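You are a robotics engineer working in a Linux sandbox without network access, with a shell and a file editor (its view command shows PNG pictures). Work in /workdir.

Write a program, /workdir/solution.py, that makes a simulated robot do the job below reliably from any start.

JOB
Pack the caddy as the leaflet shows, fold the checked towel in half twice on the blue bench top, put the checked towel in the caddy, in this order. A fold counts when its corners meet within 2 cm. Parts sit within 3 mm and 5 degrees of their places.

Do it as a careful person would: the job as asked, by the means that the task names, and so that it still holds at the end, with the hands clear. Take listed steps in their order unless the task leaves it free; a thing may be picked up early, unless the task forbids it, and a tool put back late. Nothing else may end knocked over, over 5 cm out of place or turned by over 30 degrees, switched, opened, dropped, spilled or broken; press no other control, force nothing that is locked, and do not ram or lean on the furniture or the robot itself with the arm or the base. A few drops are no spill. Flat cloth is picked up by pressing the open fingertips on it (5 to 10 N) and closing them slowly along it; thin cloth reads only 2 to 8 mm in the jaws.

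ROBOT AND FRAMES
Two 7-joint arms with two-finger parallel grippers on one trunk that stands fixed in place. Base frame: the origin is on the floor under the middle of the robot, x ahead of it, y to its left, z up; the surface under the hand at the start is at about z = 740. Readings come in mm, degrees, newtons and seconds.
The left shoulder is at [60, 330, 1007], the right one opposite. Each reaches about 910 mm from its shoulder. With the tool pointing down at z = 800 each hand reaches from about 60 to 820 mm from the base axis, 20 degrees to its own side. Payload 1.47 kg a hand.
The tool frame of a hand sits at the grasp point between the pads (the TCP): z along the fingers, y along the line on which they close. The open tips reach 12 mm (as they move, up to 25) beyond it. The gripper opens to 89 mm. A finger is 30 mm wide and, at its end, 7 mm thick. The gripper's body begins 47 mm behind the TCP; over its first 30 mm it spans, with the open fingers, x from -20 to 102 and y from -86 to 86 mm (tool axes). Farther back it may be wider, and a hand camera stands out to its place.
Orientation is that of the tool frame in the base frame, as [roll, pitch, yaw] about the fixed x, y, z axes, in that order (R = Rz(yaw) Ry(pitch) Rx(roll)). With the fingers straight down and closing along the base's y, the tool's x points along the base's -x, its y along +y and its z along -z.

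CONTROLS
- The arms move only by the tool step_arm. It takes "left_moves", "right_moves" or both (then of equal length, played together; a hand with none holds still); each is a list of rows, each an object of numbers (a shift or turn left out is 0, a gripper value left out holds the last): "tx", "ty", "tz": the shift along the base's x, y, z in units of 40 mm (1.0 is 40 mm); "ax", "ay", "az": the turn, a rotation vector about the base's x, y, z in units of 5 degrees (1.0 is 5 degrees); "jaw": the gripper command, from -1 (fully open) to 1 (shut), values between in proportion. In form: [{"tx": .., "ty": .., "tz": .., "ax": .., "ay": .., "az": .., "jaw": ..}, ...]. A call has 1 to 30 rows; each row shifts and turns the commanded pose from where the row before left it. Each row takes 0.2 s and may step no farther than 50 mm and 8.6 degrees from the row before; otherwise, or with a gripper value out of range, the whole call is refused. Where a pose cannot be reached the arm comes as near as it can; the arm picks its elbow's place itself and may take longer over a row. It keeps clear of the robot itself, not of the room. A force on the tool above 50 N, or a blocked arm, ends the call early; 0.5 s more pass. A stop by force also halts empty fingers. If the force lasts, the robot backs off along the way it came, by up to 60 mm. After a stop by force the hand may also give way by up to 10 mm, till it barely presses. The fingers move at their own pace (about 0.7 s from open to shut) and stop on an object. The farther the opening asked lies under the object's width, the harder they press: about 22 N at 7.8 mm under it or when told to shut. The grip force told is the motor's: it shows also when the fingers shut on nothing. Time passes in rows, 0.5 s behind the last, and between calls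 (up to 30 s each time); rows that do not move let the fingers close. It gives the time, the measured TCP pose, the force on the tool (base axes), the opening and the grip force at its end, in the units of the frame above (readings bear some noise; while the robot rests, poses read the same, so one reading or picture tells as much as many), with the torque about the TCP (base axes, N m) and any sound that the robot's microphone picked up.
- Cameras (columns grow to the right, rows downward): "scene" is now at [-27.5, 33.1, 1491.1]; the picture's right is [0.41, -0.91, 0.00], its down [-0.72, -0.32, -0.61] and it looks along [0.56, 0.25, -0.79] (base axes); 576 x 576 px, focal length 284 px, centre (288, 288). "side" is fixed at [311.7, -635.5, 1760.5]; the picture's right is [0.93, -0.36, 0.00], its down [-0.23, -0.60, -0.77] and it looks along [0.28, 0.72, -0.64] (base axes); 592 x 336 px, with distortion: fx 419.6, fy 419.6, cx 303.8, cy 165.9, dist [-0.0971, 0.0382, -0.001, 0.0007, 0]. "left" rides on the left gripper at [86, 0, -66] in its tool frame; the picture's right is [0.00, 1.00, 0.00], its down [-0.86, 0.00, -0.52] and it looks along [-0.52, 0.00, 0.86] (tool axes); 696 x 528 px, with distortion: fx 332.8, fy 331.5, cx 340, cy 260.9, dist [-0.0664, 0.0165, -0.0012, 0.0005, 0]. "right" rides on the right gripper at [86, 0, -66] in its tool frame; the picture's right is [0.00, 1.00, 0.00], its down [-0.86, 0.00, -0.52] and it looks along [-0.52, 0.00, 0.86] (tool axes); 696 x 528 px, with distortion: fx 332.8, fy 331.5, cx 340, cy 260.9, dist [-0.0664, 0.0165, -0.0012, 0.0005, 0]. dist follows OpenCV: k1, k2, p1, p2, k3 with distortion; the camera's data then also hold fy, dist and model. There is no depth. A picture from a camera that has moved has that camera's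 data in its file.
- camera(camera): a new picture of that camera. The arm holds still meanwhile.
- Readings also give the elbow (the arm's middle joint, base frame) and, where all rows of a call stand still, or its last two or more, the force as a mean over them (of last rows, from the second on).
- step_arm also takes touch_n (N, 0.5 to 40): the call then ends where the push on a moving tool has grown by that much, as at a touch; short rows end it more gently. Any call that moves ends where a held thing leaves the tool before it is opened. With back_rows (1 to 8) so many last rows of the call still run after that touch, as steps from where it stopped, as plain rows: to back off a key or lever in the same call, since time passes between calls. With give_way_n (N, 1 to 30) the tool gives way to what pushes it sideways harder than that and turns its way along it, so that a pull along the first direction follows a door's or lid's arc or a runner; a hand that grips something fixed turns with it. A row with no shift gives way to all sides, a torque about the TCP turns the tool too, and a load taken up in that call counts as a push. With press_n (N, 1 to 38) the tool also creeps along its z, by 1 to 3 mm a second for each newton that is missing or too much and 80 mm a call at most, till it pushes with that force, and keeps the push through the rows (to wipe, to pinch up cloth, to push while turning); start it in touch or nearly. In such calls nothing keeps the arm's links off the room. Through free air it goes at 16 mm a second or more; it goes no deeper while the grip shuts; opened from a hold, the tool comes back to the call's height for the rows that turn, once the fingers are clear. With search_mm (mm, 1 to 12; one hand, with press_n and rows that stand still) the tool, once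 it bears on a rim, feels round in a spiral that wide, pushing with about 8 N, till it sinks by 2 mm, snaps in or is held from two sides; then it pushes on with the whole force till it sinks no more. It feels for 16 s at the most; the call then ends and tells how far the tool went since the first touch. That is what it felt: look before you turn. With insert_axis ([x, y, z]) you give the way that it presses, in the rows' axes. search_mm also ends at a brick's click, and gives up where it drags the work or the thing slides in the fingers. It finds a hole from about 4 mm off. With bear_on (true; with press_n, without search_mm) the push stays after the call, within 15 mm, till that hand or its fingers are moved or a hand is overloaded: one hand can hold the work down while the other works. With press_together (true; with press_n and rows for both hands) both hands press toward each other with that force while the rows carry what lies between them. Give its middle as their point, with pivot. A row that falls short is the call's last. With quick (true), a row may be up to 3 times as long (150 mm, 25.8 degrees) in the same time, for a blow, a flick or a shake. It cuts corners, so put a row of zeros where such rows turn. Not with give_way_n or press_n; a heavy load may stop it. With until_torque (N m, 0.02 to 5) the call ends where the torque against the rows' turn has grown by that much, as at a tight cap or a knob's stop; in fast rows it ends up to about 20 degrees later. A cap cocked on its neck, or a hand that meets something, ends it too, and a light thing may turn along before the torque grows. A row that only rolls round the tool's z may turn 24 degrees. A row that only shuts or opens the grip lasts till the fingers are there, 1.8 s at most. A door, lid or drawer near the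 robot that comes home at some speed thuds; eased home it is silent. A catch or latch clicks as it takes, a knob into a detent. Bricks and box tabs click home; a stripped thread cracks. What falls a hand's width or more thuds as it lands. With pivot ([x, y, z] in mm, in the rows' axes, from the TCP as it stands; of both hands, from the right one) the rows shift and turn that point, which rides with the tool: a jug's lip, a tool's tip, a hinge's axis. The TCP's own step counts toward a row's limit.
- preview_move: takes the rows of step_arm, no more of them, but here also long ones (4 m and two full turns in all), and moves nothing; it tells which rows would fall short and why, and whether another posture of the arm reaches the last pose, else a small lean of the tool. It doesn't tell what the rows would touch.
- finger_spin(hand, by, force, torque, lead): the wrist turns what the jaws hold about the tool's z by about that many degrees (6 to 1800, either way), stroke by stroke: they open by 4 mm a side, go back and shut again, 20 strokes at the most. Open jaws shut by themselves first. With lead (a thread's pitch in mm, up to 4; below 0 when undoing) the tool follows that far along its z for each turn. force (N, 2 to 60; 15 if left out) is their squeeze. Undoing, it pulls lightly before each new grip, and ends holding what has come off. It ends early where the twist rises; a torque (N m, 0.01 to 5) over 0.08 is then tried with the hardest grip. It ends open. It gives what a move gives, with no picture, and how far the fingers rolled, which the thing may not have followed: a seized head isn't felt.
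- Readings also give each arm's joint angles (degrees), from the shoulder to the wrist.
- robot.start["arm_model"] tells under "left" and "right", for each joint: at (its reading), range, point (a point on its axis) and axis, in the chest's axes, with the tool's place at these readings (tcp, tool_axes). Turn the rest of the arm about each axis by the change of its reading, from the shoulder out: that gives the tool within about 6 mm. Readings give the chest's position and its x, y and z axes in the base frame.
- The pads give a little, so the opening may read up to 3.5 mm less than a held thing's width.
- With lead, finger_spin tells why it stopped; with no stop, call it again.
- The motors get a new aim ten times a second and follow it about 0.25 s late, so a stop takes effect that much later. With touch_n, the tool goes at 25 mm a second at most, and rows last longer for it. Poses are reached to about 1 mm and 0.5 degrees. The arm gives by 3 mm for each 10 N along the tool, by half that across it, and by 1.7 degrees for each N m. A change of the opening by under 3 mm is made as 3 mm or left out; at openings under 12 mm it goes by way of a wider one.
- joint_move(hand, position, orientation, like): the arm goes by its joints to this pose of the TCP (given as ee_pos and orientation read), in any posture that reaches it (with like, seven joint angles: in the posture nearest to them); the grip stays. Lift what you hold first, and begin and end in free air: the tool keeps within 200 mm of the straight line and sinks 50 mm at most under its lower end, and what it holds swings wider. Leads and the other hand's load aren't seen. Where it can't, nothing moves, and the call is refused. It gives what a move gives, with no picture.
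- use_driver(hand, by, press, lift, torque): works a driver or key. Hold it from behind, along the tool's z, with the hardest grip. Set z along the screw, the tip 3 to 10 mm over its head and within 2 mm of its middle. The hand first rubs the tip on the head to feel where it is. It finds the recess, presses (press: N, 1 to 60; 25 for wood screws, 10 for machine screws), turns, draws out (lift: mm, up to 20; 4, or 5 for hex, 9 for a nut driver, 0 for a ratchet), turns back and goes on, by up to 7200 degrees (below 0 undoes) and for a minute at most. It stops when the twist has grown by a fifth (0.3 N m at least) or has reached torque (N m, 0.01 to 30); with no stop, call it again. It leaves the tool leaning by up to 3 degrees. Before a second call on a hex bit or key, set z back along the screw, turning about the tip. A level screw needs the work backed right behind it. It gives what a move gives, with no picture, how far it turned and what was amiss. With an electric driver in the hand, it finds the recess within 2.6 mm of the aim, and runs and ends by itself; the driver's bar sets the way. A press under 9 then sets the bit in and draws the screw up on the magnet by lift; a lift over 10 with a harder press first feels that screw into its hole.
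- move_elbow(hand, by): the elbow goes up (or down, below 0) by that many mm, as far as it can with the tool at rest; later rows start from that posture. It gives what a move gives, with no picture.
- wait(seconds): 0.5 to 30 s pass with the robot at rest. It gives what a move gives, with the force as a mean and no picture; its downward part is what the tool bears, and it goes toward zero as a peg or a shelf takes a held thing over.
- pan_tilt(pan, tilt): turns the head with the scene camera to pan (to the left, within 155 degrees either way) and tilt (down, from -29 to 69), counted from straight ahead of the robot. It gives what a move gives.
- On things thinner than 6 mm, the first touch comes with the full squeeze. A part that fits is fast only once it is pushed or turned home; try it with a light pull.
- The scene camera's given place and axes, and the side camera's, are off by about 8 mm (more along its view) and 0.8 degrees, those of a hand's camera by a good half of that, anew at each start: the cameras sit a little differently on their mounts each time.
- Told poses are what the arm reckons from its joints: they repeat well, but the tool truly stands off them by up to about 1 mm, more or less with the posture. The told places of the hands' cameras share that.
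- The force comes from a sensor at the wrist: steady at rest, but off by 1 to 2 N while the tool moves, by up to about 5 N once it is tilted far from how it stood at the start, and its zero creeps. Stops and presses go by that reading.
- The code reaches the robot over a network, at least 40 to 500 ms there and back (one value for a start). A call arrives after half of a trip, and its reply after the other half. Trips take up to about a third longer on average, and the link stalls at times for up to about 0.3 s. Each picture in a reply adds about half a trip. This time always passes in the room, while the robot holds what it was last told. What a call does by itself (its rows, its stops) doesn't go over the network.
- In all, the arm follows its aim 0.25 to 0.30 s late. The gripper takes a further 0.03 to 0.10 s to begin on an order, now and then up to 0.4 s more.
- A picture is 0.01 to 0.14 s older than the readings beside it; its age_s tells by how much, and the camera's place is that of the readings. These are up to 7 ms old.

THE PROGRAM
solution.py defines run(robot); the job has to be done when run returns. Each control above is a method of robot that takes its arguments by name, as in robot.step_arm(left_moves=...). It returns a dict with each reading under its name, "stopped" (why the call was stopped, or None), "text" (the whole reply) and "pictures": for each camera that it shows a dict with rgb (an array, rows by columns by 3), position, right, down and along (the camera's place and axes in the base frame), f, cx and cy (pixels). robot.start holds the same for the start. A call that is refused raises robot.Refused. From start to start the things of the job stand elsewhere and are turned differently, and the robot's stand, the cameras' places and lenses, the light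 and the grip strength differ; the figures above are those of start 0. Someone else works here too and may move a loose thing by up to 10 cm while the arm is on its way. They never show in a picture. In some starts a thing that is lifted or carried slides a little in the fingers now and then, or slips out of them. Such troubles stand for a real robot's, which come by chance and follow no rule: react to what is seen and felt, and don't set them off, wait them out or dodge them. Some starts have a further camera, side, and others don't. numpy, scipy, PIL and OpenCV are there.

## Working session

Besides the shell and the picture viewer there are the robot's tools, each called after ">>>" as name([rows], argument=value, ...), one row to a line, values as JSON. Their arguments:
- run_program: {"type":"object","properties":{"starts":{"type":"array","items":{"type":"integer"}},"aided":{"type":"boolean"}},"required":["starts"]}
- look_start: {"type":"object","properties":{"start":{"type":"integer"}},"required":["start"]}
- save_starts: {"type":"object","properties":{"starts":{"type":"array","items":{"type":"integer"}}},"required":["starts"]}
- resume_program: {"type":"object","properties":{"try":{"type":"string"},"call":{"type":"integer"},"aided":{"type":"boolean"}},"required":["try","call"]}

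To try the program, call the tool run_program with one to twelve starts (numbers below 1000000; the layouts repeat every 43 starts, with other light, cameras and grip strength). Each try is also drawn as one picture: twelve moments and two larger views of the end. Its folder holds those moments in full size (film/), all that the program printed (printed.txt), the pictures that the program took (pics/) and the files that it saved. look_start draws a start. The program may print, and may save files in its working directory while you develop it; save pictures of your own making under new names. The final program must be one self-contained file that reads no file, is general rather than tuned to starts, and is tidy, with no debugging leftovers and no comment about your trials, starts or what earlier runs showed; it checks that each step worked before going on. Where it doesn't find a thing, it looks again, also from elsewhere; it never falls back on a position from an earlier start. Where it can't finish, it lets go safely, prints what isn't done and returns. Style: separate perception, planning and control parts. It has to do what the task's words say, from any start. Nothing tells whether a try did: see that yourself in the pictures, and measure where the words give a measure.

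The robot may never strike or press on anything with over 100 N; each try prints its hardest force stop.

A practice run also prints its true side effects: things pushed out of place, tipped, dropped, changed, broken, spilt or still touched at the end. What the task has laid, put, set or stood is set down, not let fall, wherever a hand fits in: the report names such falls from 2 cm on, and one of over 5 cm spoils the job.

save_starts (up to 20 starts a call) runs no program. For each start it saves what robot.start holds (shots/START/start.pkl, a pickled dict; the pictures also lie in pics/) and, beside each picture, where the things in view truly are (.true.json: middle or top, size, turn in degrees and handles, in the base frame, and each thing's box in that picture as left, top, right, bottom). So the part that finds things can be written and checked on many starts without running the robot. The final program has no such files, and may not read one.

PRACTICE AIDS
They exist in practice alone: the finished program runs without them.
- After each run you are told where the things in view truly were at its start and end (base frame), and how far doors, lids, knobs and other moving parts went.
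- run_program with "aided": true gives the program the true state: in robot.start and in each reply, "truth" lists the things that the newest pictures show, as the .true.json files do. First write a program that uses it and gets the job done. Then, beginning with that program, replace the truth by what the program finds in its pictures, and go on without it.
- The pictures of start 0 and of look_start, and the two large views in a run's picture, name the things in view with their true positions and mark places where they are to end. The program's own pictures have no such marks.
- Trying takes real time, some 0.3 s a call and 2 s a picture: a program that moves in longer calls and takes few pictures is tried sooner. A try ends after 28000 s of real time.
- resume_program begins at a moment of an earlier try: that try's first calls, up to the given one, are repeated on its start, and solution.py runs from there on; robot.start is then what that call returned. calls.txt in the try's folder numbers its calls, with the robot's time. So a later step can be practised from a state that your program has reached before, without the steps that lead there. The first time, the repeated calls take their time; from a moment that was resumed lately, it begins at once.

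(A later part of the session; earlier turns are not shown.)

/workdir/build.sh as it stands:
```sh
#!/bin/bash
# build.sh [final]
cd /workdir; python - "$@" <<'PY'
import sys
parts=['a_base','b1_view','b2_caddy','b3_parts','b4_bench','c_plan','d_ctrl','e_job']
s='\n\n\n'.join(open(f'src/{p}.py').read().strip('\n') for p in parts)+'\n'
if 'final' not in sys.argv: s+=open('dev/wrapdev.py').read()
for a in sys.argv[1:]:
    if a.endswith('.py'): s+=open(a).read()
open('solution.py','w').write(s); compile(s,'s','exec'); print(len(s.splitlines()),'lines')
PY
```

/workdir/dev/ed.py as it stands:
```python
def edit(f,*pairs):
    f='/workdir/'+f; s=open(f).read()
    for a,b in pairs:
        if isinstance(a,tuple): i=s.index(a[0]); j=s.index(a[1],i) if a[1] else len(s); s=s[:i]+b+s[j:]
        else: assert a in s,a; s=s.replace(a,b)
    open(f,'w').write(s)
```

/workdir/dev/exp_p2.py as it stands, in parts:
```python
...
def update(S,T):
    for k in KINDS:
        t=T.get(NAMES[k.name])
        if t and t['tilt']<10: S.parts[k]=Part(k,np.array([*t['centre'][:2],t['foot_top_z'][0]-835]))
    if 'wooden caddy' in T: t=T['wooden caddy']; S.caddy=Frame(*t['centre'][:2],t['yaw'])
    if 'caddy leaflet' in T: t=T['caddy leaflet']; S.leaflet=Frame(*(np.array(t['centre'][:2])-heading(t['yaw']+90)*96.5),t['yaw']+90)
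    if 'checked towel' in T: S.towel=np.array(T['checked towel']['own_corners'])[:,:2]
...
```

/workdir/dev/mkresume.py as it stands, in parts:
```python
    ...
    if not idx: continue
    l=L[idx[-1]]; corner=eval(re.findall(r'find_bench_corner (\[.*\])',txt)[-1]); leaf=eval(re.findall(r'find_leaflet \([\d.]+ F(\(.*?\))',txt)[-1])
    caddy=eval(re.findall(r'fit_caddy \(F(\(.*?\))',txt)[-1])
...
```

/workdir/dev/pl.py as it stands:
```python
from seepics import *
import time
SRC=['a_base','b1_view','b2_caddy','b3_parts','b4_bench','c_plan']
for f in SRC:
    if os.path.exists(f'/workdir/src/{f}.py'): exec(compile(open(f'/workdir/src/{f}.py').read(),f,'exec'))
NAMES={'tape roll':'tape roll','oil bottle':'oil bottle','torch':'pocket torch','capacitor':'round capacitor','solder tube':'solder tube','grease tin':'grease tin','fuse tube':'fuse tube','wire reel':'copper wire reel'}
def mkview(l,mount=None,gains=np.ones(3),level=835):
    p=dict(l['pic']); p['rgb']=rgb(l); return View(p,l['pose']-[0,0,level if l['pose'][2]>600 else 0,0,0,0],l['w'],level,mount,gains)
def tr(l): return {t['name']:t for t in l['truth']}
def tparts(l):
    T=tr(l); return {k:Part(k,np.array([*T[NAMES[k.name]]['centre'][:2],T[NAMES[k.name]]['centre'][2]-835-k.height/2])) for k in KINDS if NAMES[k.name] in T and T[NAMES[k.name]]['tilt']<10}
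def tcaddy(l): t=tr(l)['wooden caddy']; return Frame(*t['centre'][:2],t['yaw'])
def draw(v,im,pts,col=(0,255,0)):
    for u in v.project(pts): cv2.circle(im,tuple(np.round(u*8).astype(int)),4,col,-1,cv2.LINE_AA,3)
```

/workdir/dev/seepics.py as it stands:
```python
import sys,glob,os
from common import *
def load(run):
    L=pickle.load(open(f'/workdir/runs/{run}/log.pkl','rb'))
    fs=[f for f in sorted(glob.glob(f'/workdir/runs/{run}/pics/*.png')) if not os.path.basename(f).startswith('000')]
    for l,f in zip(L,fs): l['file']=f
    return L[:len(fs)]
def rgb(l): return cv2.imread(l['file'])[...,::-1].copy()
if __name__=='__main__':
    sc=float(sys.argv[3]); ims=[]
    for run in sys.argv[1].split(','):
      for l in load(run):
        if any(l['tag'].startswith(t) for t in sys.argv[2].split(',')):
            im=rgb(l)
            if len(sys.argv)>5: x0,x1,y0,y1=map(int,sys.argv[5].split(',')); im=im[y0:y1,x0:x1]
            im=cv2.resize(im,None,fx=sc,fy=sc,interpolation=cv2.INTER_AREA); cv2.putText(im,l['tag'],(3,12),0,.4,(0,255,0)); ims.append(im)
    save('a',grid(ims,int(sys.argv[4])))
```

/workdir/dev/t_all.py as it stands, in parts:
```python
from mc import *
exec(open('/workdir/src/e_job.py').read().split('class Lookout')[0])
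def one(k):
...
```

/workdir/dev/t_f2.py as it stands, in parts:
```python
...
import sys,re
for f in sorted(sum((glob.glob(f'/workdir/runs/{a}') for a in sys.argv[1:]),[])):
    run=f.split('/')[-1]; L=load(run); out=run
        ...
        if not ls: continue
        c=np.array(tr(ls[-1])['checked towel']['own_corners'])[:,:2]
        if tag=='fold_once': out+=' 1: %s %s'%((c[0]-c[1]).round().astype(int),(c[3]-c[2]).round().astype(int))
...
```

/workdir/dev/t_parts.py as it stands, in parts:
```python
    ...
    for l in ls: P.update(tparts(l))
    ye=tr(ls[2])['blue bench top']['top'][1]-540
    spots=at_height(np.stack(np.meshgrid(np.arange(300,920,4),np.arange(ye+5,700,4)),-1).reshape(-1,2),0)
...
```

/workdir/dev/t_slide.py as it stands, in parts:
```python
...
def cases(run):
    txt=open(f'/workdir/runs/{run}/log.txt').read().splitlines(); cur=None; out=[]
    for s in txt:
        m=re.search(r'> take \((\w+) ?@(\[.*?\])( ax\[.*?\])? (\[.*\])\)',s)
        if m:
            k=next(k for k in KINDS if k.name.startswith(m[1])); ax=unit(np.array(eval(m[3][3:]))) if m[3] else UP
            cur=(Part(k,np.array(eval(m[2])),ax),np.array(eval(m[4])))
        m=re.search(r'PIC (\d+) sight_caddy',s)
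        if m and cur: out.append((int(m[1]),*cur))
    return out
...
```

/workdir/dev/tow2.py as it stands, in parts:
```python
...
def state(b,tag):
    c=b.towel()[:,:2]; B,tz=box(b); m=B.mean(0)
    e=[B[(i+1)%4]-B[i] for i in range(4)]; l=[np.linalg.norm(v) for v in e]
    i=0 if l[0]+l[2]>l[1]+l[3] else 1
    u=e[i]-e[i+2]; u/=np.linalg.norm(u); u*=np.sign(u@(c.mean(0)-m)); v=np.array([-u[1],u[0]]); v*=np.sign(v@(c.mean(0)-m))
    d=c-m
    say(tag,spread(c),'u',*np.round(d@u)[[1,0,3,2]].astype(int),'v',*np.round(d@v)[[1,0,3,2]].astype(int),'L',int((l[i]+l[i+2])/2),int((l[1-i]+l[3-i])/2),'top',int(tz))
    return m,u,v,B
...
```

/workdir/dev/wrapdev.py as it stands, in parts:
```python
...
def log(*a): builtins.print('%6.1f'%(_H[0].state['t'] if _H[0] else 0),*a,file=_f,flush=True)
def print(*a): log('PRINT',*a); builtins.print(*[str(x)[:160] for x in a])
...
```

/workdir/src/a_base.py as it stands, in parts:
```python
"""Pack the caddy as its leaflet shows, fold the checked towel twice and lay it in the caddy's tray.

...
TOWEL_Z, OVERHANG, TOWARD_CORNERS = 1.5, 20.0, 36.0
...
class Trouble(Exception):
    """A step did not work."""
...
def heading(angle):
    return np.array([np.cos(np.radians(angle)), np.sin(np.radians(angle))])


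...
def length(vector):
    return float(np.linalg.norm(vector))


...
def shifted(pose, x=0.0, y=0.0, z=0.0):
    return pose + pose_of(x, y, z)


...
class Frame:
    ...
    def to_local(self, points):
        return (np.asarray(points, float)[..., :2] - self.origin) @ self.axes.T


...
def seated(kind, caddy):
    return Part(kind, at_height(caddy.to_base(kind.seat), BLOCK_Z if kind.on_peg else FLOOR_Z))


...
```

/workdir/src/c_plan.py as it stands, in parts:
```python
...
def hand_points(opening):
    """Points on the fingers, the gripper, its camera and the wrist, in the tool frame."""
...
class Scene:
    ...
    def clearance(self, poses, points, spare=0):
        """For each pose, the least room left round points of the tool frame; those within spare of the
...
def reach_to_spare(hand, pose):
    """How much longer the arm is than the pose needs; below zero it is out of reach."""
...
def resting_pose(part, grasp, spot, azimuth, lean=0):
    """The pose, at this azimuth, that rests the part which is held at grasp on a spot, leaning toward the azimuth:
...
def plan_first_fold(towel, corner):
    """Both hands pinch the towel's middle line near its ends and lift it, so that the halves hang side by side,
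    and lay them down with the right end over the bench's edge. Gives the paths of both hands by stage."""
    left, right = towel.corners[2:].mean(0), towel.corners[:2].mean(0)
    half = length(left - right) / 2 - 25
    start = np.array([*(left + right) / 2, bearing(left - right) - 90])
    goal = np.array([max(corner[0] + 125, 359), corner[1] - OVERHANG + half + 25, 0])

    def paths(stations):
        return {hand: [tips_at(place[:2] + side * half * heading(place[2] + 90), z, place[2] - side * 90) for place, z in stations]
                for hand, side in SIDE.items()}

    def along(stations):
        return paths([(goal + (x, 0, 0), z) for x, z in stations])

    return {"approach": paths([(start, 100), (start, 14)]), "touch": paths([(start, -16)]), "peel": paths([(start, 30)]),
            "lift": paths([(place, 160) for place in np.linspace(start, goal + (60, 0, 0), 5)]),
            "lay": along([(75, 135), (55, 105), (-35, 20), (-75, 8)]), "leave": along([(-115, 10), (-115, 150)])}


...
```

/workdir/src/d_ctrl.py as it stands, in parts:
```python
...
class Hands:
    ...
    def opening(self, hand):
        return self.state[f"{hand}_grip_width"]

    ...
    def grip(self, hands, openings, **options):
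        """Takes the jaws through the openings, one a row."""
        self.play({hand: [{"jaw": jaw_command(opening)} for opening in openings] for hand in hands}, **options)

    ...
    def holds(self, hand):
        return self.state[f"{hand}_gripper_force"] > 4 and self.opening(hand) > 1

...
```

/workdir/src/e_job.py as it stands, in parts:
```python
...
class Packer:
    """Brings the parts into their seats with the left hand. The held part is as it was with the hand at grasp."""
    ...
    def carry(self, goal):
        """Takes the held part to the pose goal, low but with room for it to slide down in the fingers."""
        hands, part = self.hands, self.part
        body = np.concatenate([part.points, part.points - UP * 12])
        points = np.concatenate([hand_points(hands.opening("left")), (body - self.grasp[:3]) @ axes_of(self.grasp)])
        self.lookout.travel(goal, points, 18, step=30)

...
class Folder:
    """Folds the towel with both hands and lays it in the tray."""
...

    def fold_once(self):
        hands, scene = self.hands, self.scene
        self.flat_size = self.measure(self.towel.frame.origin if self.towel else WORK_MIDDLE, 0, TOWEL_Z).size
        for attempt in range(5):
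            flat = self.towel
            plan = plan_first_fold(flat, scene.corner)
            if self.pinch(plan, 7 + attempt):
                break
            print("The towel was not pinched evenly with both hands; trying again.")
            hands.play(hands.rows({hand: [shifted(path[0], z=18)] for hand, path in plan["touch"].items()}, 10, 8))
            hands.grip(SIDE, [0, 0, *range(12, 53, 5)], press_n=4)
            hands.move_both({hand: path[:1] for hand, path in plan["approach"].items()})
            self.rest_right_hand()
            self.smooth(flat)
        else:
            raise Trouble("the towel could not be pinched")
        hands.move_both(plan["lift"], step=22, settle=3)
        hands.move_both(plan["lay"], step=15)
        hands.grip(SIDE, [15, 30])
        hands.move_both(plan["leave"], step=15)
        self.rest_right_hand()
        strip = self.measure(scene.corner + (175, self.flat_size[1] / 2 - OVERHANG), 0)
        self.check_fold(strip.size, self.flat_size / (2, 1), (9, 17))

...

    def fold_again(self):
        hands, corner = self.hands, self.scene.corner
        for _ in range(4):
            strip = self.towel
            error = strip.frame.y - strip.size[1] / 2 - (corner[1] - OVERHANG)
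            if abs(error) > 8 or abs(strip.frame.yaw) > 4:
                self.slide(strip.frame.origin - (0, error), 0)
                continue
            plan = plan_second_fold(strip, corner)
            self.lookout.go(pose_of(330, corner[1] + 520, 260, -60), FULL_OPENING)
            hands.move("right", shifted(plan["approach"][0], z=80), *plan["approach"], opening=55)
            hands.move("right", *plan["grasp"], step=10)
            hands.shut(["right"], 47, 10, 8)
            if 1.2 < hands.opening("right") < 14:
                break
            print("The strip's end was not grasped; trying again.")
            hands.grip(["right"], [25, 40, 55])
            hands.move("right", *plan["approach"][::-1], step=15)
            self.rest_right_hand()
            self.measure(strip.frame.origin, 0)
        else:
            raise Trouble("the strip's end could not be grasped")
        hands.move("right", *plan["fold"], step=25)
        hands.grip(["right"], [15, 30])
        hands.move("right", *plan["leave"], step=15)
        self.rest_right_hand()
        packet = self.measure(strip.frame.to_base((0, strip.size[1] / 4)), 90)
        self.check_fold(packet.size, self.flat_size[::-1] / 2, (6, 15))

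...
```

View /workdir/view/a.png

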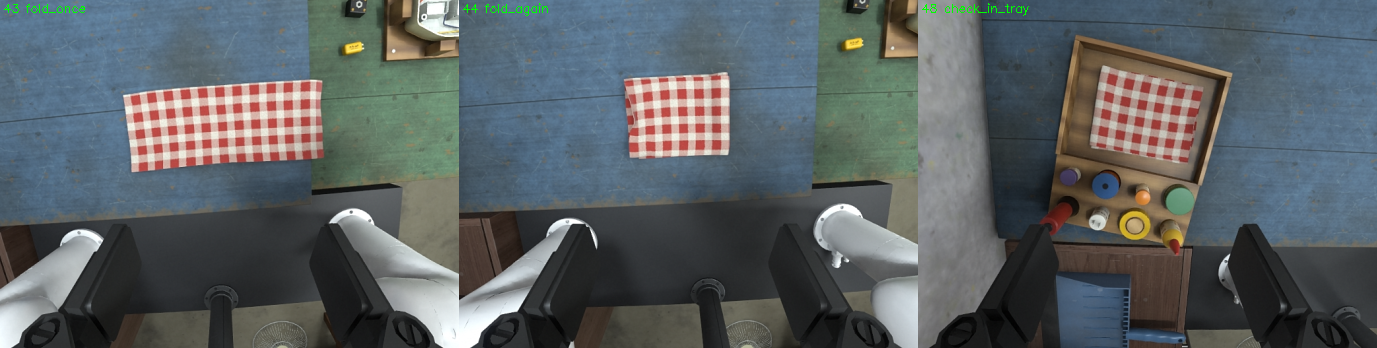

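```bash
cd /workdir/dev; cat > t_f3.py <<'E'
from pl import *
import sys,re
for f in sorted(sum((glob.glob(f'/workdir/runs/{a}') for a in sys.argv[1:]),[])):
  try:
    run=f.split('/')[-1]; L=load(run); txt=open(f+'/log.txt').read()
    T=[tr(l)['blue bench top'] for l in L if l['truth'] and 'blue bench top' in tr(l)][0]; top=T.get('top',T.get('centre')); edge=top[1]-540; 
    est=eval(re.findall(r'find_bench_corner (\[.*\])',txt)[-1])
    c1,c2=[np.array(tr([l for l in L if l['tag']==tag and l['truth'] and 'checked towel' in tr(l)][-1])['checked towel']['own_corners']) for tag in('fold_once','fold_again')]
    seg=txt[txt.index('> fold_again'):]; m=re.search(r'([\d.]+) +\. r 9 .* F (\[.*?\]) w ([\d.]+) ([\d.]+)',seg); m0=re.search(r'([\d.]+) +\. r 5 ',seg); m2=re.search(r'\. r 2[4-9] .* w ([\d.]+) ([\d.]+)',seg)
    print(run[2:].replace('_start',':').ljust(6),'err %.0f %.0f'%(est[0]-top[0]+405,est[1]-edge),'over',(edge-c1[:2,1]).astype(int),'z',(c1[:2,2]-835).astype(int),'dt %.0f'%(float(m[1])-float(m0[1])),'Fz',eval(m[2])[2],'w',m[3],m[4],m2[1],'->%d'%np.linalg.norm(c2[:,None]-c2,axis=-1).max(),str((c2[:2]-c2[3]).astype(int).tolist()).replace(' ',''))
  except Exception as e: pass
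E
./py t_f3.py '03[89]*' '04*' '056*'
```

```text
2:26   err -4 -4 over [25 23] z [-6  2] dt 4 Fz 2.7 w 2.7 28.2 2.7 ->6 [[-1,4,5],[0,3,3]]
2:27   err -3 -5 over [27 26] z [-8 -1] dt 3 Fz 5.8 w 3.1 23.8 2.7 ->5 [[-1,2,5],[2,3,3]]
2:29   err -4 -4 over [27 26] z [-8 -1] dt 8 Fz 5.4 w 3.5 11.7 3.1 ->14 [[-7,10,4],[0,10,2]]
2:34   err -3 -3 over [26 25] z [-7  1] dt 4 Fz 8.0 w 2.9 27.5 2.9 ->5 [[0,1,5],[3,1,3]]
2:35   err -4 -3 over [26 25] z [-7 -1] dt 4 Fz 6.5 w 2.9 23.7 2.9 ->5 [[-1,2,5],[3,2,3]]
2:36   err -3 -4 over [25 24] z [-6  1] dt 4 Fz 3.9 w 2.9 27.4 2.9 ->4 [[-2,2,4],[1,3,2]]
2:37   err -3 -5 over [28 27] z [-9 -1] dt 4 Fz 5.5 w 2.9 27.8 2.9 ->6 [[-3,-2,5],[2,-2,3]]
2:39   err -4 -4 over [26 25] z [-7  0] dt 3 Fz 8.5 w 3.2 28.0 2.8 ->5 [[0,1,5],[4,1,3]]
2:40   err -4 -5 over [27 25] z [-7  1] dt 9 Fz 6.0 w 3.2 27.6 2.9 ->5 [[-1,2,5],[2,2,3]]
2:46   err -4 -3 over [27 26] z [-8  0] dt 4 Fz 6.7 w 3.2 20.9 2.8 ->6 [[-4,4,4],[-1,3,2]]
9:18   err -3 -3 over [27 26] z [-8 -1] dt 13 Fz 6.1 w 4.4 7.3 3.3 ->7 [[-3,4,5],[1,4,3]]
9:40   err -6 -4 over [27 24] z [-7  1] dt 4 Fz 5.3 w 2.9 28.1 2.9 ->5 [[1,0,5],[4,0,3]]
9:47   err -4 -4 over [27 26] z [-8 -1] dt 3 Fz 4.2 w 3.1 20.6 2.9 ->5 [[0,-2,5],[3,0,3]]
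9:5    err -3 -4 over [27 27] z [-9 -1] dt 13 Fz 1.4 w 4.2 4.5 2.7 ->5 [[-2,0,5],[1,2,3]]
6:100  err -4 -4 over [26 26] z [-8  0] dt 13 Fz 3.5 w 5.0 6.1 2.6 ->6 [[-4,0,5],[-1,0,3]]
6:86   err -5 -1 over [26 24] z [-7  1] dt 4 Fz 5.6 w 2.7 27.8 2.3 ->5 [[-2,0,5],[2,0,3]]
6:87   err -3 -4 over [28 27] z [-11  -3] dt 9 Fz 3.7 w 2.9 27.1 2.9 ->9 [[-6,-3,6],[-1,-3,3]]
6:88   err -4 -4 over [26 24] z [-6  2] dt 3 Fz 6.9 w 2.8 27.5 2.8 ->6 [[-2,-3,5],[0,-3,3]]
6:89   err -2 -5 over [28 29] z [-15  -9] dt 13 Fz 2.4 w 4.5 3.1 3.1 ->22 [[-6,11,19],[4,16,0]]
6:92   err -3 -5 over [27 27] z [-9 -1] dt 3 Fz 1.4 w 12.4 26.2 2.8 ->10 [[-5,5,5],[2,4,3]]
6:93   err -3 -2 over [26 26] z [-7  0] dt 3 Fz 5.6 w 2.8 28.0 2.8 ->5 [[-2,0,5],[1,0,3]]
6:94   err -2 -5 over [26 24] z [-6  1] dt 4 Fz 1.9 w 2.9 27.6 2.6 ->7 [[3,-5,5],[4,0,3]]
6:95   err -4 -4 over [27 26] z [-8  0] dt 3 Fz 10.7 w 2.7 25.9 2.7 ->5 [[-1,0,5],[2,-1,3]]
6:96   err -3 -3 over [26 25] z [-7  1] dt 4 Fz 7.2 w 2.9 27.7 2.9 ->4 [[-1,-1,4],[2,-1,2]]
6:97   err -4 -2 over [25 23] z [-5  2] dt 4 Fz 5.6 w 3.2 27.8 2.9 ->5 [[-1,1,5],[1,2,3]]
6:98   err -3 -3 over [26 26] z [-7  0] dt 8 Fz 1.0 w 4.9 3.7 2.9 ->10 [[-5,6,5],[2,7,3]]
```

```bash
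cd /workdir/dev; cat > t_moves.py <<'E'
from pl import *
import sys,re
n=0
for f in sorted(sum((glob.glob(f'/workdir/runs/{a}') for a in sys.argv[1:]),[])):
  try:
    run=f.split('/')[-1]; L=pickle.load(open(f+'/log.pkl','rb')); last={}; n+=1
    if run=='049_start0' or run[:3]=='043': continue
    txt=open(f+'/log.txt').read()
    takes=[(float(a),b) for a,b in re.findall(r'([\d.]+) > (?:take|drag) \(+(\w+)',txt)]
    for i,l in enumerate(L):
        for t in l['truth'] or []:
            nm=t['name']; key=[k for k,v in NAMES.items() if v==nm]
            if not(key or nm in('wooden caddy','checked towel','caddy leaflet')): continue
            c=np.array(t['centre'][:2])
            if nm in last and np.linalg.norm(c-last[nm][0])>15:
                touched=key and any(key[0].startswith(b) and a<l['t'] for a,b in takes)
                if nm=='checked towel': touched=l['tag'] not in('survey','approach','transfer','seat','lift','sight_caddy','search_for','pack_all','calibrate') and i>[j for j,q in enumerate(L) if q['tag']=='fold_once'][0]
                if not touched: print(run,nm,'%.0f-%.0f'%(last[nm][1],l['t']),l['tag'],(c-last[nm][0]).round(),'next take',[b for a,b in takes if a>=l['t']][:1])
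            last[nm]=(c,l['t'])
  except Exception as e: pass
print(n)
E
./py t_moves.py '0*' | cut -c1-130 | tail -50
```

```text
024_start10 wooden caddy 442-454 inspect [-165. -578.] next take ['grea']
024_start7 wooden caddy 727-745 search_for [-102. -632.] next take ['fuse']
024_start7 checked towel 727-745 search_for [-207. -224.] next take ['fuse']
025_start12 copper wire reel 288-307 approach [76.  8.] next take ['wire']
025_start14 grease tin 238-255 approach [ 63. -32.] next take ['grea']
049_start5 copper wire reel 244-251 approach [97.  0.] next take ['wire']
054_start71 checked towel 395-417 fold_once [ -44. -181.] next take []
056_start98 tape roll 34-45 approach [  5. -54.] next take ['tape']
056_start98 tape roll 45-48 approach [  2. -20.] next take ['tape']
85
```

```bash
cd /workdir/dev; ./py - <<'E'
import ed
ed.edit('src/c_plan.py',("corner[1] - OVERHANG + half + 25, 0])","corner[1] - OVERHANG + half + 29, 0])"))
ed.edit('src/e_job.py',("self.flat_size / (2, 1), (9, 17))","self.flat_size / (2, 1), (12, 20))"),("self.flat_size[::-1] / 2, (6, 15))","self.flat_size[::-1] / 2, (12, 20))"))
E
cat > t_slips.py <<'E'
from pl import *
import sys,re
for f in sorted(sum((glob.glob(f'/workdir/runs/{a}') for a in sys.argv[1:]),[])):
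  try:
    run=f.split('/')[-1]; L=pickle.load(open(f+'/log.pkl','rb')); txt=open(f+'/log.txt').read()
    if run=='049_start0': continue
    for t,name in re.findall(r'([\d.]+) PRINT Packing the ([\w ]+): (?:.*left the tool|it slipped)',txt):
        t=float(t); nm=NAMES[name]
        l=next((l for l in L if l['t']>t and l['truth'] and nm in tr(l)),None)
        if l is None: print(run,name,'never seen'); continue
        T=tr(l)[nm]; c=tcaddy([q for q in L if q['t']<=l['t'] and q['truth'] and 'wooden caddy' in tr(q)][-1])
        m=re.findall(r'([\d.]+) +\. l .*? (\[[-\d., ]+\]) F',txt[:txt.index('%.1f PRINT'%t)])[-1]; p=np.array(eval(m[1]))
        print(run[1:].replace('_start',':').ljust(7),name[:4],'tilt',T['tilt'],'z',round(T['centre'][2]-835),'foot',T['foot_top_z'][0]-835,'loc',c.to_local(T['centre']).round().astype(int),'rolled %d'%length(p[:2]-T['centre'][:2]))
  except Exception as e: print(run,repr(e)[:50]) if 0 else 0
E
./py t_slips.py '0*'
```

```text
23:30   grea tilt 180 z 31 foot 8.0 loc [ 53 -68] rolled 49
24:10   sold tilt 90 z 11 foot -2.0 loc [170 698] rolled 9
24:6    oil  tilt 89 z 18 foot 0.0 loc [   0 -424] rolled 28
24:7    sold tilt 90 z 11 foot -2.0 loc [-705 -101] rolled 18
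24:7    fuse tilt 89 z 13 foot -6.0 loc [-264  383] rolled 63
25:12   oil  tilt 0 z 55 foot 0.0 loc [-531 -399] rolled 21
25:16   torc tilt 0 z 55 foot 0.0 loc [302 272] rolled 12
26:12   fuse tilt 89 z 14 foot -5.0 loc [-247 -131] rolled 77
26:16   grea tilt 0 z 23 foot 0.0 loc [480 412] rolled 9
26:16   wire tilt 0 z 25 foot 0.0 loc [180 148] rolled 15
26:18   tape tilt 0 z 9 foot 0.0 loc [ 183 -322] rolled 63
26:24   capa tilt 90 z 14 foot -2.0 loc [260 286] rolled 102
42:27   grea tilt 0 z 23 foot 0.0 loc [ 322 -314] rolled 4
42:27   fuse tilt 89 z 13 foot -4.0 loc [ 314 -610] rolled 44
42:27   wire tilt 0 z 25 foot 0.0 loc [ 253 -290] rolled 65
42:29   torc tilt 0 z 55 foot 0.0 loc [-209  -23] rolled 67
42:40   capa tilt 90 z 14 foot -5.0 loc [ 246 -187] rolled 25
49:18   oil  tilt 90 z 17 foot -6.0 loc [ 304 -333] rolled 57
49:18   oil  tilt 90 z 25 foot 1.0 loc [ 29 -55] rolled 81
49:40   tape tilt 0 z 9 foot 0.0 loc [ 351 -261] rolled 53
49:40   oil  tilt 0 z 55 foot 0.0 loc [ 190 -722] rolled 48
49:40   grea tilt 0 z 23 foot 0.0 loc [ 178 -219] rolled 19
49:47   grea tilt 0 z 23 foot 0.0 loc [-135  244] rolled 15
49:47   wire tilt 0 z 25 foot 0.0 loc [-163  497] rolled 7
56:86   tape tilt 0 z 9 foot 0.0 loc [-274  280] rolled 3
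56:87   grea tilt 90 z 24 foot -10.0 loc [-39 356] rolled 72
56:87   wire tilt 90 z 22 foot -9.0 loc [151 385] rolled 348
56:88   torc tilt 0 z 55 foot 0.0 loc [ 265 -371] rolled 0
```

```bash
cd /workdir/dev; cat > droptest.py <<'E'


# experiment: let each part fall once over the caddy, and let the normal packing recover it
_dropped=set(); _seat=Packer.seat
def _dseat(self,azimuth):
    kind=self.part.kind
    if kind in _dropped: return _seat(self,azimuth)
    _dropped.add(kind); H=self.hands; rng=np.random.default_rng(int(H.state['t']*10))
    r=rng.choice([3,8,15,25,45]); off=heading(rng.uniform(0,360))*r
    pose=shifted(resting_pose(self.part,self.grasp,seated(kind,self.scene.caddy).foot,azimuth),*off,57)
    if self.scene.clearance([pose],hand_points(H.opening('left')+8))[0]<8 or reach_to_spare('left',pose)<0: return _seat(self,azimuth)
    self.carry(pose); H.grip(['left'],[H.opening('left')+8]*2); H.grip(['left'],[0]*2)
    log('DROP',kind.name,r)
    if H.holds('left'): return _seat(self,azimuth)
    raise Trouble('drop %d'%r)
Packer.seat=_dseat
def _stop(self): raise Trouble('end of test')
Folder.fold_once=_stop
E
cd ..; ./build.sh dev/droptest.py
```

```text
1955 lines
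```

>>> run_program(starts=[101,102,103,105,106,107], aided=true)

```text
start 101: the program ran to its end; ended at 503 s after 270 calls; force stops 0; side effects: none; picture: runs/057_start101/film.png
truly, at the start (base frame, mm): wooden caddy middle [379.0, 586.0, 861.0], turned -138.0 degrees; oil bottle middle [609.0, 16.0, 890.0], turned -175.0 degrees; tape roll middle [543.0, 206.0, 844.0], turned -59.0 degrees; round capacitor middle [423.0, -148.0, 869.0], turned -71.0 degrees; pocket torch middle [525.0, 112.0, 890.0], turned 75.0 degrees; grease tin middle [681.0, 177.0, 858.0], turned -37.0 degrees; solder tube middle [531.0, -114.0, 872.0], turned -173.0 degrees; copper wire reel middle [595.0, -84.0, 860.0], turned -142.0 degrees; fuse tube middle [696.0, -89.0, 862.0], turned 168.0 degrees; checked towel middle [337.0, 157.0, 836.0], its own corners [[177.0, -4.0, 836.0], [454.0, -35.0, 836.0], [489.0, 318.0, 836.0], [221.0, 350.0, 836.0]], 100% lying open; blue bench top top [585.0, 345.0, 835.0], turned -90.0 degrees; caddy top [340.0, 630.0, 843.0], turned -138.0 degrees
truly, at the end (base frame, mm): wooden caddy middle [379.0, 586.0, 861.0], turned -138.0 degrees; oil bottle middle [533.0, 555.0, 898.0], turned -93.0 degrees; tape roll middle [485.0, 512.0, 874.0], turned 12.0 degrees; round capacitor middle [438.0, 470.0, 877.0], turned -4.0 degrees; pocket torch middle [391.0, 429.0, 898.0], turned 120.0 degrees; grease tin middle [492.0, 601.0, 866.0], turned 167.0 degrees; solder tube middle [444.0, 558.0, 880.0], turned -77.0 degrees; copper wire reel middle [394.0, 524.0, 882.0], turned -8.0 degrees; fuse tube middle [352.0, 475.0, 870.0], turned 150.0 degrees; checked towel middle [337.0, 157.0, 836.0], its own corners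 [[177.0, -4.0, 836.0], [454.0, -35.0, 836.0], [489.0, 318.0, 836.0], [221.0, 350.0, 836.0]], 100% lying open; blue bench top top [585.0, 345.0, 835.0], turned -90.0 degrees; caddy top [340.0, 630.0, 843.0], turned -138.0 degrees; caddy leaflet middle [699.0, 499.0, 968.0], turned -91.0 degrees; open fan base middle [540.0, -540.0, 775.0], turned -90.0 degrees; run capacitor middle [481.0, -328.0, 749.0], turned -82.0 degrees
Packing the tape roll: drop 8.
Packing the solder tube: drop 3.
Packing the grease tin: drop 15.
Packing the fuse tube: drop 25.
Packing the wire reel: drop 3.
Giving up: end of test.
Not done: the first fold, the second fold, putting the towel in the caddy.

start 102: the program ran to its end; ended at 2219 s after 1170 calls; force stops 0; side effects: none; picture: runs/057_start102/film.png
truly, at the start (base frame, mm): wooden caddy middle [383.0, 689.0, 861.0], turned -109.0 degrees; oil bottle middle [679.0, 7.0, 890.0], turned -70.0 degrees; tape roll middle [552.0, 405.0, 844.0], turned -95.0 degrees; round capacitor middle [640.0, -89.0, 869.0], turned -78.0 degrees; pocket torch middle [545.0, 314.0, 890.0], turned 70.0 degrees; grease tin middle [603.0, 88.0, 858.0], turned -21.0 degrees; solder tube middle [586.0, -27.0, 872.0], turned 19.0 degrees; copper wire reel middle [456.0, 474.0, 860.0], turned -9.0 degrees; fuse tube middle [506.0, 5.0, 862.0], turned -49.0 degrees; checked towel middle [354.0, 218.0, 836.0], its own corners [[223.0, 32.0, 836.0], [502.0, 48.0, 836.0], [477.0, 402.0, 836.0], [208.0, 389.0, 836.0]], 100% lying open; blue bench top top [585.0, 445.0, 835.0], turned -90.0 degrees; caddy top [328.0, 708.0, 843.0], turned -109.0 degrees
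truly, at the end (base frame, mm): wooden caddy middle [355.0, 193.0, 862.0], turned 168.0 degrees; oil bottle middle [593.0, 271.0, 852.0], turned 97.0 degrees; tape roll middle [748.0, 968.0, 862.0], turned 85.0 degrees; round capacitor middle [546.0, 357.0, 849.0], turned -13.0 degrees; pocket torch middle [374.0, -21.0, 853.0], turned -130.0 degrees; grease tin middle [471.0, 741.0, 859.0], turned 80.0 degrees; solder tube middle [524.0, 287.0, 846.0], turned 159.0 degrees; copper wire reel middle [439.0, 636.0, 860.0], turned -100.0 degrees; fuse tube middle [423.0, 582.0, 848.0], turned 111.0 degrees; checked towel middle [272.0, 74.0, 831.0], its own corners [[162.0, -61.0, 754.0], [355.0, -129.0, 820.0], [445.0, 211.0, 836.0], [178.0, 279.0, 836.0]], 91% lying open; blue bench top top [585.0, 445.0, 835.0], turned -90.0 degrees; caddy top [367.0, 250.0, 845.0], turned 168.0 degrees; caddy leaflet middle [795.0, 584.0, 968.0], turned -98.0 degrees; open fan base middle [540.0, -440.0, 775.0], turned -90.0 degrees
Packing the torch: the fingers met something on their way down.
Packing the torch: the fingers met something on their way down.
Packing the torch: the fingers met something on their way down.
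Packing the capacitor: drop 25.
Packing the solder tube: drop 45.
Packing the solder tube: it did not go into its seat.
Packing the solder tube: the fingers met something on their way down.
Packing the solder tube: the fingers met something on their way down.
Packing the solder tube: the fingers met something on their way down.
Packing the solder tube: the fingers met something on their way down.
Packing the grease tin: drop 15.
Packing the fuse tube: drop 8.
Packing the fuse tube: there is no way to move it.
Packing the wire reel: drop 8.
Packing the tape roll: the fingers met something on their way down.
Packing the tape roll: the fingers did not come down on it.
Packing the tape roll: the fingers did not close on it.
Packing the tape roll: the fingers did not come down on it.
Packing the tape roll: the fingers met something on their way down.
Packing the tape roll: the fingers did not come down on it.
Packing the oil bottle: the fingers met something on their way down.
Packing the oil bottle: the fingers met something on their way down.
Packing the oil bottle: it did not go into its seat.
Packing the oil bottle: it did not go into its seat.
Packing the oil bottle: it did not go into its seat.
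Packing the oil bottle: it did not go into its seat.
Packing the torch: drop 8.
Packing the torch: it did not go into its seat.
Packing the torch: it did not go into its seat.
Packing the torch: it did not go into its seat.
Packing the capacitor: it did not go into its seat.
Packing the capacitor: it did not go into its seat.
Packing the capacitor: the fingers met something on their way down.
Packing the capacitor: the fingers met something on their way down.
Packing the capacitor: it did not go into its seat.
Packing the capacitor: it did not go into its seat.
Packing the solder tube: the fingers met something on their way down.
Packing the solder tube: it did not go into its seat.
Packing the solder tube: it did not go into its seat.
Packing the solder tube: it did not go into its seat.
Packing the solder tube: it did not go into its seat.
Packing the solder tube: it did not go into its seat.
Giving up: end of test.
Not done: packing the tape roll, packing the oil bottle, packing the torch, packing the capacitor, packing the solder tube, packing the grease tin, packing the

start 103: the program ran to its end; ended at 738 s after 381 calls; force stops 0; side effects: none; picture: runs/057_start103/film.png
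truly, at the start (base frame, mm): wooden caddy middle [370.0, 560.0, 861.0], turned 16.0 degrees; oil bottle middle [622.0, 352.0, 890.0], turned 14.0 degrees; tape roll middle [608.0, 28.0, 844.0], turned -90.0 degrees; round capacitor middle [535.0, 133.0, 869.0], turned -137.0 degrees; pocket torch middle [553.0, 298.0, 890.0], turned 143.0 degrees; grease tin middle [712.0, 338.0, 858.0], turned 139.0 degrees; solder tube middle [720.0, -76.0, 872.0], turned 107.0 degrees; copper wire reel middle [732.0, 139.0, 860.0], turned -22.0 degrees; fuse tube middle [483.0, -126.0, 862.0], turned 178.0 degrees; checked towel middle [332.0, 116.0, 836.0], its own corners [[186.0, -58.0, 836.0], [465.0, -66.0, 836.0], [470.0, 289.0, 836.0], [201.0, 299.0, 836.0]], 100% lying open; blue bench top top [585.0, 345.0, 835.0], turned -90.0 degrees; caddy top [386.0, 504.0, 843.0], turned 16.0 degrees; caddy leaflet middle [692.0, 621.0, 968.0], turned -99.0 degrees; run capacitor middle [480.0, -328.0, 749.0], turned -82.0 degrees
truly, at the end (base frame, mm): wooden caddy middle [370.0, 560.0, 861.0], turned 16.0 degrees; oil bottle middle [246.0, 656.0, 898.0], turned 160.0 degrees; tape roll middle [306.0, 673.0, 874.0], turned 21.0 degrees; round capacitor middle [366.0, 689.0, 877.0], turned -19.0 degrees; pocket torch middle [426.0, 707.0, 898.0], turned -168.0 degrees; grease tin middle [262.0, 598.0, 866.0], turned -178.0 degrees; solder tube middle [323.0, 615.0, 880.0], turned -5.0 degrees; copper wire reel middle [383.0, 630.0, 868.0], turned -20.0 degrees; fuse tube middle [443.0, 647.0, 870.0], turned -64.0 degrees; checked towel middle [332.0, 116.0, 836.0], its own corners [[186.0, -58.0, 836.0], [465.0, -66.0, 836.0], [470.0, 289.0, 836.0], [201.0, 299.0, 836.0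]], 100% lying open; blue bench top top [585.0, 345.0, 835.0], turned -90.0 degrees; caddy top [386.0, 504.0, 843.0], turned 16.0 degrees; caddy leaflet middle [692.0, 621.0, 968.0], turned -99.0 degrees; dustpan middle [-40.0, 660.0, 832.0], turned 90.0 degrees; open fan base middle [540.0, -540.0, 775.0], turned -90.0 degrees; run capacitor middle [480.0, -328.0, 749.0], turned -82.0 degrees
Packing the tape roll: drop 45.
Packing the oil bottle: drop 45.
Packing the torch: stopped in row 3 (left hand): the held thing left the tool; the commanded pose is now the measured one.
Packing the solder tube: it slipped out.
Packing the solder tube: drop 8.
Packing the grease tin: stopped in row 11 (left hand): the held thing left the tool; the commanded pose is now the measured one.
Packing the fuse tube: drop 45.
Packing the wire reel: drop 25.
Giving up: end of test.
Not done: the first fold, the second fold, putting the towel in the caddy.

start 105: the program ran to its end; ended at 526 s after 280 calls; force stops 0; side effects: none; picture: runs/057_start105/film.png
truly, at the start (base frame, mm): wooden caddy middle [492.0, 613.0, 861.0], turned -112.0 degrees; oil bottle middle [687.0, 30.0, 890.0], turned 154.0 degrees; tape roll middle [679.0, 267.0, 844.0], turned -178.0 degrees; round capacitor middle [592.0, -93.0, 869.0], turned 115.0 degrees; pocket torch middle [633.0, 379.0, 890.0], turned -86.0 degrees; grease tin middle [702.0, 167.0, 858.0], turned 18.0 degrees; solder tube middle [516.0, -21.0, 872.0], turned 138.0 degrees; copper wire reel middle [800.0, 399.0, 860.0], turned 161.0 degrees; fuse tube middle [655.0, -74.0, 862.0], turned -54.0 degrees; checked towel middle [432.0, 210.0, 836.0], its own corners [[278.0, 43.0, 836.0], [557.0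, 23.0, 836.0], [578.0, 377.0, 836.0], [309.0, 399.0, 836.0]], 100% lying open; blue bench top top [685.0, 395.0, 835.0], turned -90.0 degrees; caddy top [438.0, 635.0, 843.0], turned -112.0 degrees
truly, at the end (base frame, mm): wooden caddy middle [486.0, 606.0, 861.0], turned -113.0 degrees; oil bottle middle [639.0, 644.0, 898.0], turned -151.0 degrees; tape roll middle [614.0, 585.0, 874.0], turned -142.0 degrees; round capacitor middle [590.0, 527.0, 877.0], turned 100.0 degrees; pocket torch middle [566.0, 470.0, 898.0], turned -77.0 degrees; grease tin middle [583.0, 662.0, 882.0], turned -14.0 degrees; solder tube middle [557.0, 609.0, 880.0], turned -124.0 degrees; copper wire reel middle [534.0, 552.0, 868.0], turned 120.0 degrees; fuse tube middle [510.0, 495.0, 870.0], turned 64.0 degrees; checked towel middle [432.0, 210.0, 836.0], its own corners [[278.0, 43.0, 836.0], [557.0, 23.0, 836.0], [578.0, 377.0, 836.0], [309.0, 399.0, 836.0]], 100% lying open; blue bench top top [685.0, 395.0, 835.0], turned -90.0 degrees; caddy top [433.0, 628.0, 843.0], turned -113.0 degrees; caddy leaflet middle [832.0, 687.0, 968.0], turned -93.0 degrees
Packing the tape roll: drop 8.
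Packing the solder tube: it slipped out.
Packing the grease tin: drop 25.
Packing the grease tin: the fingers met something on their way down.
Packing the fuse tube: drop 8.
Packing the wire reel: drop 3.
Giving up: end of test.
Not done: the first fold, the second fold, putting the towel in the caddy.

start 106: the program ran to its end; ended at 808 s after 451 calls; force stops 0; side effects: none; picture: runs/057_start106/film.png
truly, at the start (base frame, mm): wooden caddy middle [445.0, 662.0, 861.0], turned 101.0 degrees; oil bottle middle [486.0, 441.0, 890.0], turned -99.0 degrees; tape roll middle [661.0, 120.0, 844.0], turned 174.0 degrees; round capacitor middle [597.0, 269.0, 869.0], turned -152.0 degrees; pocket torch middle [684.0, 267.0, 890.0], turned 174.0 degrees; grease tin middle [623.0, 399.0, 858.0], turned 64.0 degrees; solder tube middle [580.0, -18.0, 872.0], turned -165.0 degrees; copper wire reel middle [831.0, 87.0, 860.0], turned 135.0 degrees; fuse tube middle [497.0, -13.0, 862.0], turned -102.0 degrees; checked towel middle [397.0, 225.0, 836.0], its own corners [[261.0, 43.0, 836.0], [540.0, 51.0, 836.0], [525.0, 405.0, 836.0], [256.0, 400.0, 836.0]], 100% lying open; blue bench top top [635.0, 395.0, 835.0], turned -90.0 degrees; caddy top [502.0, 673.0, 843.0], turned 101.0 degrees
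truly, at the end (base frame, mm): wooden caddy middle [445.0, 662.0, 861.0], turned 101.0 degrees; oil bottle middle [340.0, 545.0, 898.0], turned -76.0 degrees; tape roll middle [188.0, 625.0, 809.0], turned -120.0 degrees; round capacitor middle [315.0, 668.0, 877.0], turned -116.0 degrees; pocket torch middle [303.0, 730.0, 898.0], turned -109.0 degrees; grease tin middle [401.0, 553.0, 883.0], turned -4.0 degrees; solder tube middle [387.0, 619.0, 880.0], turned -86.0 degrees; copper wire reel middle [370.0, 688.0, 882.0], turned -114.0 degrees; fuse tube middle [364.0, 742.0, 870.0], turned -14.0 degrees; checked towel middle [397.0, 225.0, 836.0], its own corners [[261.0, 43.0, 836.0], [540.0, 51.0, 836.0], [525.0, 405.0, 836.0], [256.0, 400.0, 836.0]], 100% lying open; blue bench top top [635.0, 395.0, 835.0], turned -90.0 degrees; caddy top [502.0, 673.0, 843.0], turned 101.0 degrees; dustpan middle [10.0, 710.0, 832.0], turned 90.0 degrees
Packing the tape roll: drop 25.
Packing the tape roll: the fingers did not close on it.
Packing the tape roll: the fingers did not close on it.
Packing the tape roll: the fingers met something on their way down.
Packing the grease tin: drop 8.
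Packing the fuse tube: drop 15.
Packing the wire reel: drop 3.
Packing the grease tin: it slipped out.
Packing the wire reel: there is no way to move it.
Giving up: end of test.
Not done: packing the tape roll, packing the grease tin, packing the wire reel, the first fold, the second fold, putting the towel in the caddy.

start 107: the program ran to its end; ended at 596 s after 323 calls; force stops 0; side effects: none; picture: runs/057_start107/film.png
truly, at the start (base frame, mm): wooden caddy middle [434.0, 689.0, 861.0], turned -105.0 degrees; oil bottle middle [806.0, -62.0, 890.0], turned -26.0 degrees; tape roll middle [689.0, 272.0, 844.0], turned -159.0 degrees; round capacitor middle [560.0, -44.0, 869.0], turned -129.0 degrees; pocket torch middle [551.0, 407.0, 890.0], turned 58.0 degrees; grease tin middle [596.0, 126.0, 858.0], turned 54.0 degrees; solder tube middle [460.0, -69.0, 872.0], turned 23.0 degrees; copper wire reel middle [650.0, 381.0, 860.0], turned 79.0 degrees; fuse tube middle [387.0, -6.0, 862.0], turned 178.0 degrees; checked towel middle [411.0, 195.0, 836.0], its own corners [[271.0, 17.0, 836.0], [550.0, 18.0, 836.0], [544.0, 372.0, 836.0], [274.0, 374.0, 836.0]], 99% lying open; blue bench top top [635.0, 395.0, 835.0], turned -90.0 degrees; caddy top [378.0, 705.0, 843.0], turned -105.0 degrees; caddy leaflet middle [762.0, 653.0, 968.0], turned -90.0 degrees
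truly, at the end (base frame, mm): wooden caddy middle [434.0, 689.0, 861.0], turned -105.0 degrees; oil bottle middle [581.0, 747.0, 898.0], turned 19.0 degrees; tape roll middle [564.0, 685.0, 874.0], turned -95.0 degrees; round capacitor middle [547.0, 625.0, 877.0], turned -50.0 degrees; pocket torch middle [530.0, 566.0, 898.0], turned 83.0 degrees; grease tin middle [522.0, 763.0, 866.0], turned -138.0 degrees; solder tube middle [505.0, 701.0, 880.0], turned -97.0 degrees; copper wire reel middle [489.0, 641.0, 868.0], turned 112.0 degrees; fuse tube middle [471.0, 581.0, 870.0], turned -96.0 degrees; checked towel middle [411.0, 195.0, 836.0], its own corners [[271.0, 17.0, 836.0], [550.0, 18.0, 836.0], [544.0, 372.0, 836.0], [274.0, 374.0, 836.0]], 99% lying open; blue bench top top [635.0, 395.0, 835.0], turned -90.0 degrees; caddy top [378.0, 705.0, 843.0], turned -105.0 degrees; caddy leaflet middle [762.0, 653.0, 968.0], turned -90.0 degrees
Packing the tape roll: stopped in row 6 (left hand): the held thing left the tool; the commanded pose is now the measured one.
Packing the oil bottle: stopped in row 3 (left hand): the held thing left the tool; the commanded pose is now the measured one.
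Packing the oil bottle: it slipped out.
Packing the solder tube: stopped in row 4 (left hand): the held thing left the tool; the commanded pose is now the measured one.
Packing the grease tin: drop 45.
Packing the fuse tube: drop 15.
Packing the wire reel: drop 25.
Giving up: end of test.
Not done: the first fold, the second fold, putting the towel in the caddy.
```

```bash
cd /workdir/dev; cat > t_drops.py <<'E'
from pl import *
import sys,re
for f in sorted(sum((glob.glob(f'/workdir/runs/{a}') for a in sys.argv[1:]),[])):
    run=f.split('/')[-1]; L=pickle.load(open(f+'/log.pkl','rb')); txt=open(f+'/log.txt').read(); D=re.findall(r'([\d.]+) DROP ([a-z ]+) (\d+)',txt); out=run[1:].replace('_start',':')
    for j,(t,name,r) in enumerate(D):
        t=float(t); nm=NAMES[name]; i=next((i for i,l in enumerate(L) if l['t']>t and l['truth'] and nm in tr(l)),None)
        if i is None: out+=' |%s lost'%name[:4]; continue
        T=tr(L[i])[nm]; t2=float(D[j+1][0]) if j+1<len(D) else L[-1]['t']
        out+=' |%s %s: %d° z%d %ds'%(name[:4],r,T['tilt'],T['centre'][2]-835,t2-t)+(' #%d'%i if 5<T['tilt']%90<85 else '')
    print(out)
E
./py t_drops.py '057*'
```

```text
57:101 |tape 8: 38° z53 164s #9 |oil  45: 0° z85 29s |torc 3: 1° z63 79s |sold 3: 0° z45 30s |grea 15: 0° z53 63s |fuse 25: 0° z57 54s |wire 3: 34° z47 14s #67
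57:102 |tape 8: 39° z54 199s #9 |oil  45: 0° z55 275s |capa 25: 90° z14 192s |sold 45: 0° z37 126s |grea 15: 90° z24 38s |fuse 8: 89° z13 62s |wire 8: 180° z25 500s |torc 8: 94° z18 756s
57:103 |tape 45: 0° z39 63s |oil  45: 0° z55 74s |torc 45: 0° z85 32s |capa 45: 4° z64 155s |sold 8: 89° z41 162s |fuse 45: 89° z21 28s |wire 25: 0° z55 151s
57:105 |tape 8: 38° z53 166s #9 |oil  15: 0° z85 26s |torc 3: 0° z83 32s |capa 15: 1° z64 33s |sold 15: 0° z68 49s |grea 25: 66° z47 55s #55 |fuse 8: 90° z43 82s |wire 3: 0° z33 14s
57:106 |tape 25: 133° z-10 227s #9 |oil  8: 0° z84 31s |torc 8: 8° z84 40s #66 |capa 8: 1° z65 40s |sold 8: 0° z68 28s |grea 8: 46° z46 30s #78 |fuse 15: 0° z57 54s |wire 3: 48° z47 291s #90
57:107 |oil  8: 0° z63 36s |torc 8: 0° z84 32s |capa 45: 0° z65 117s |grea 45: 90° z32 34s |fuse 15: 0° z57 48s |wire 25: 0° z55 187s
```

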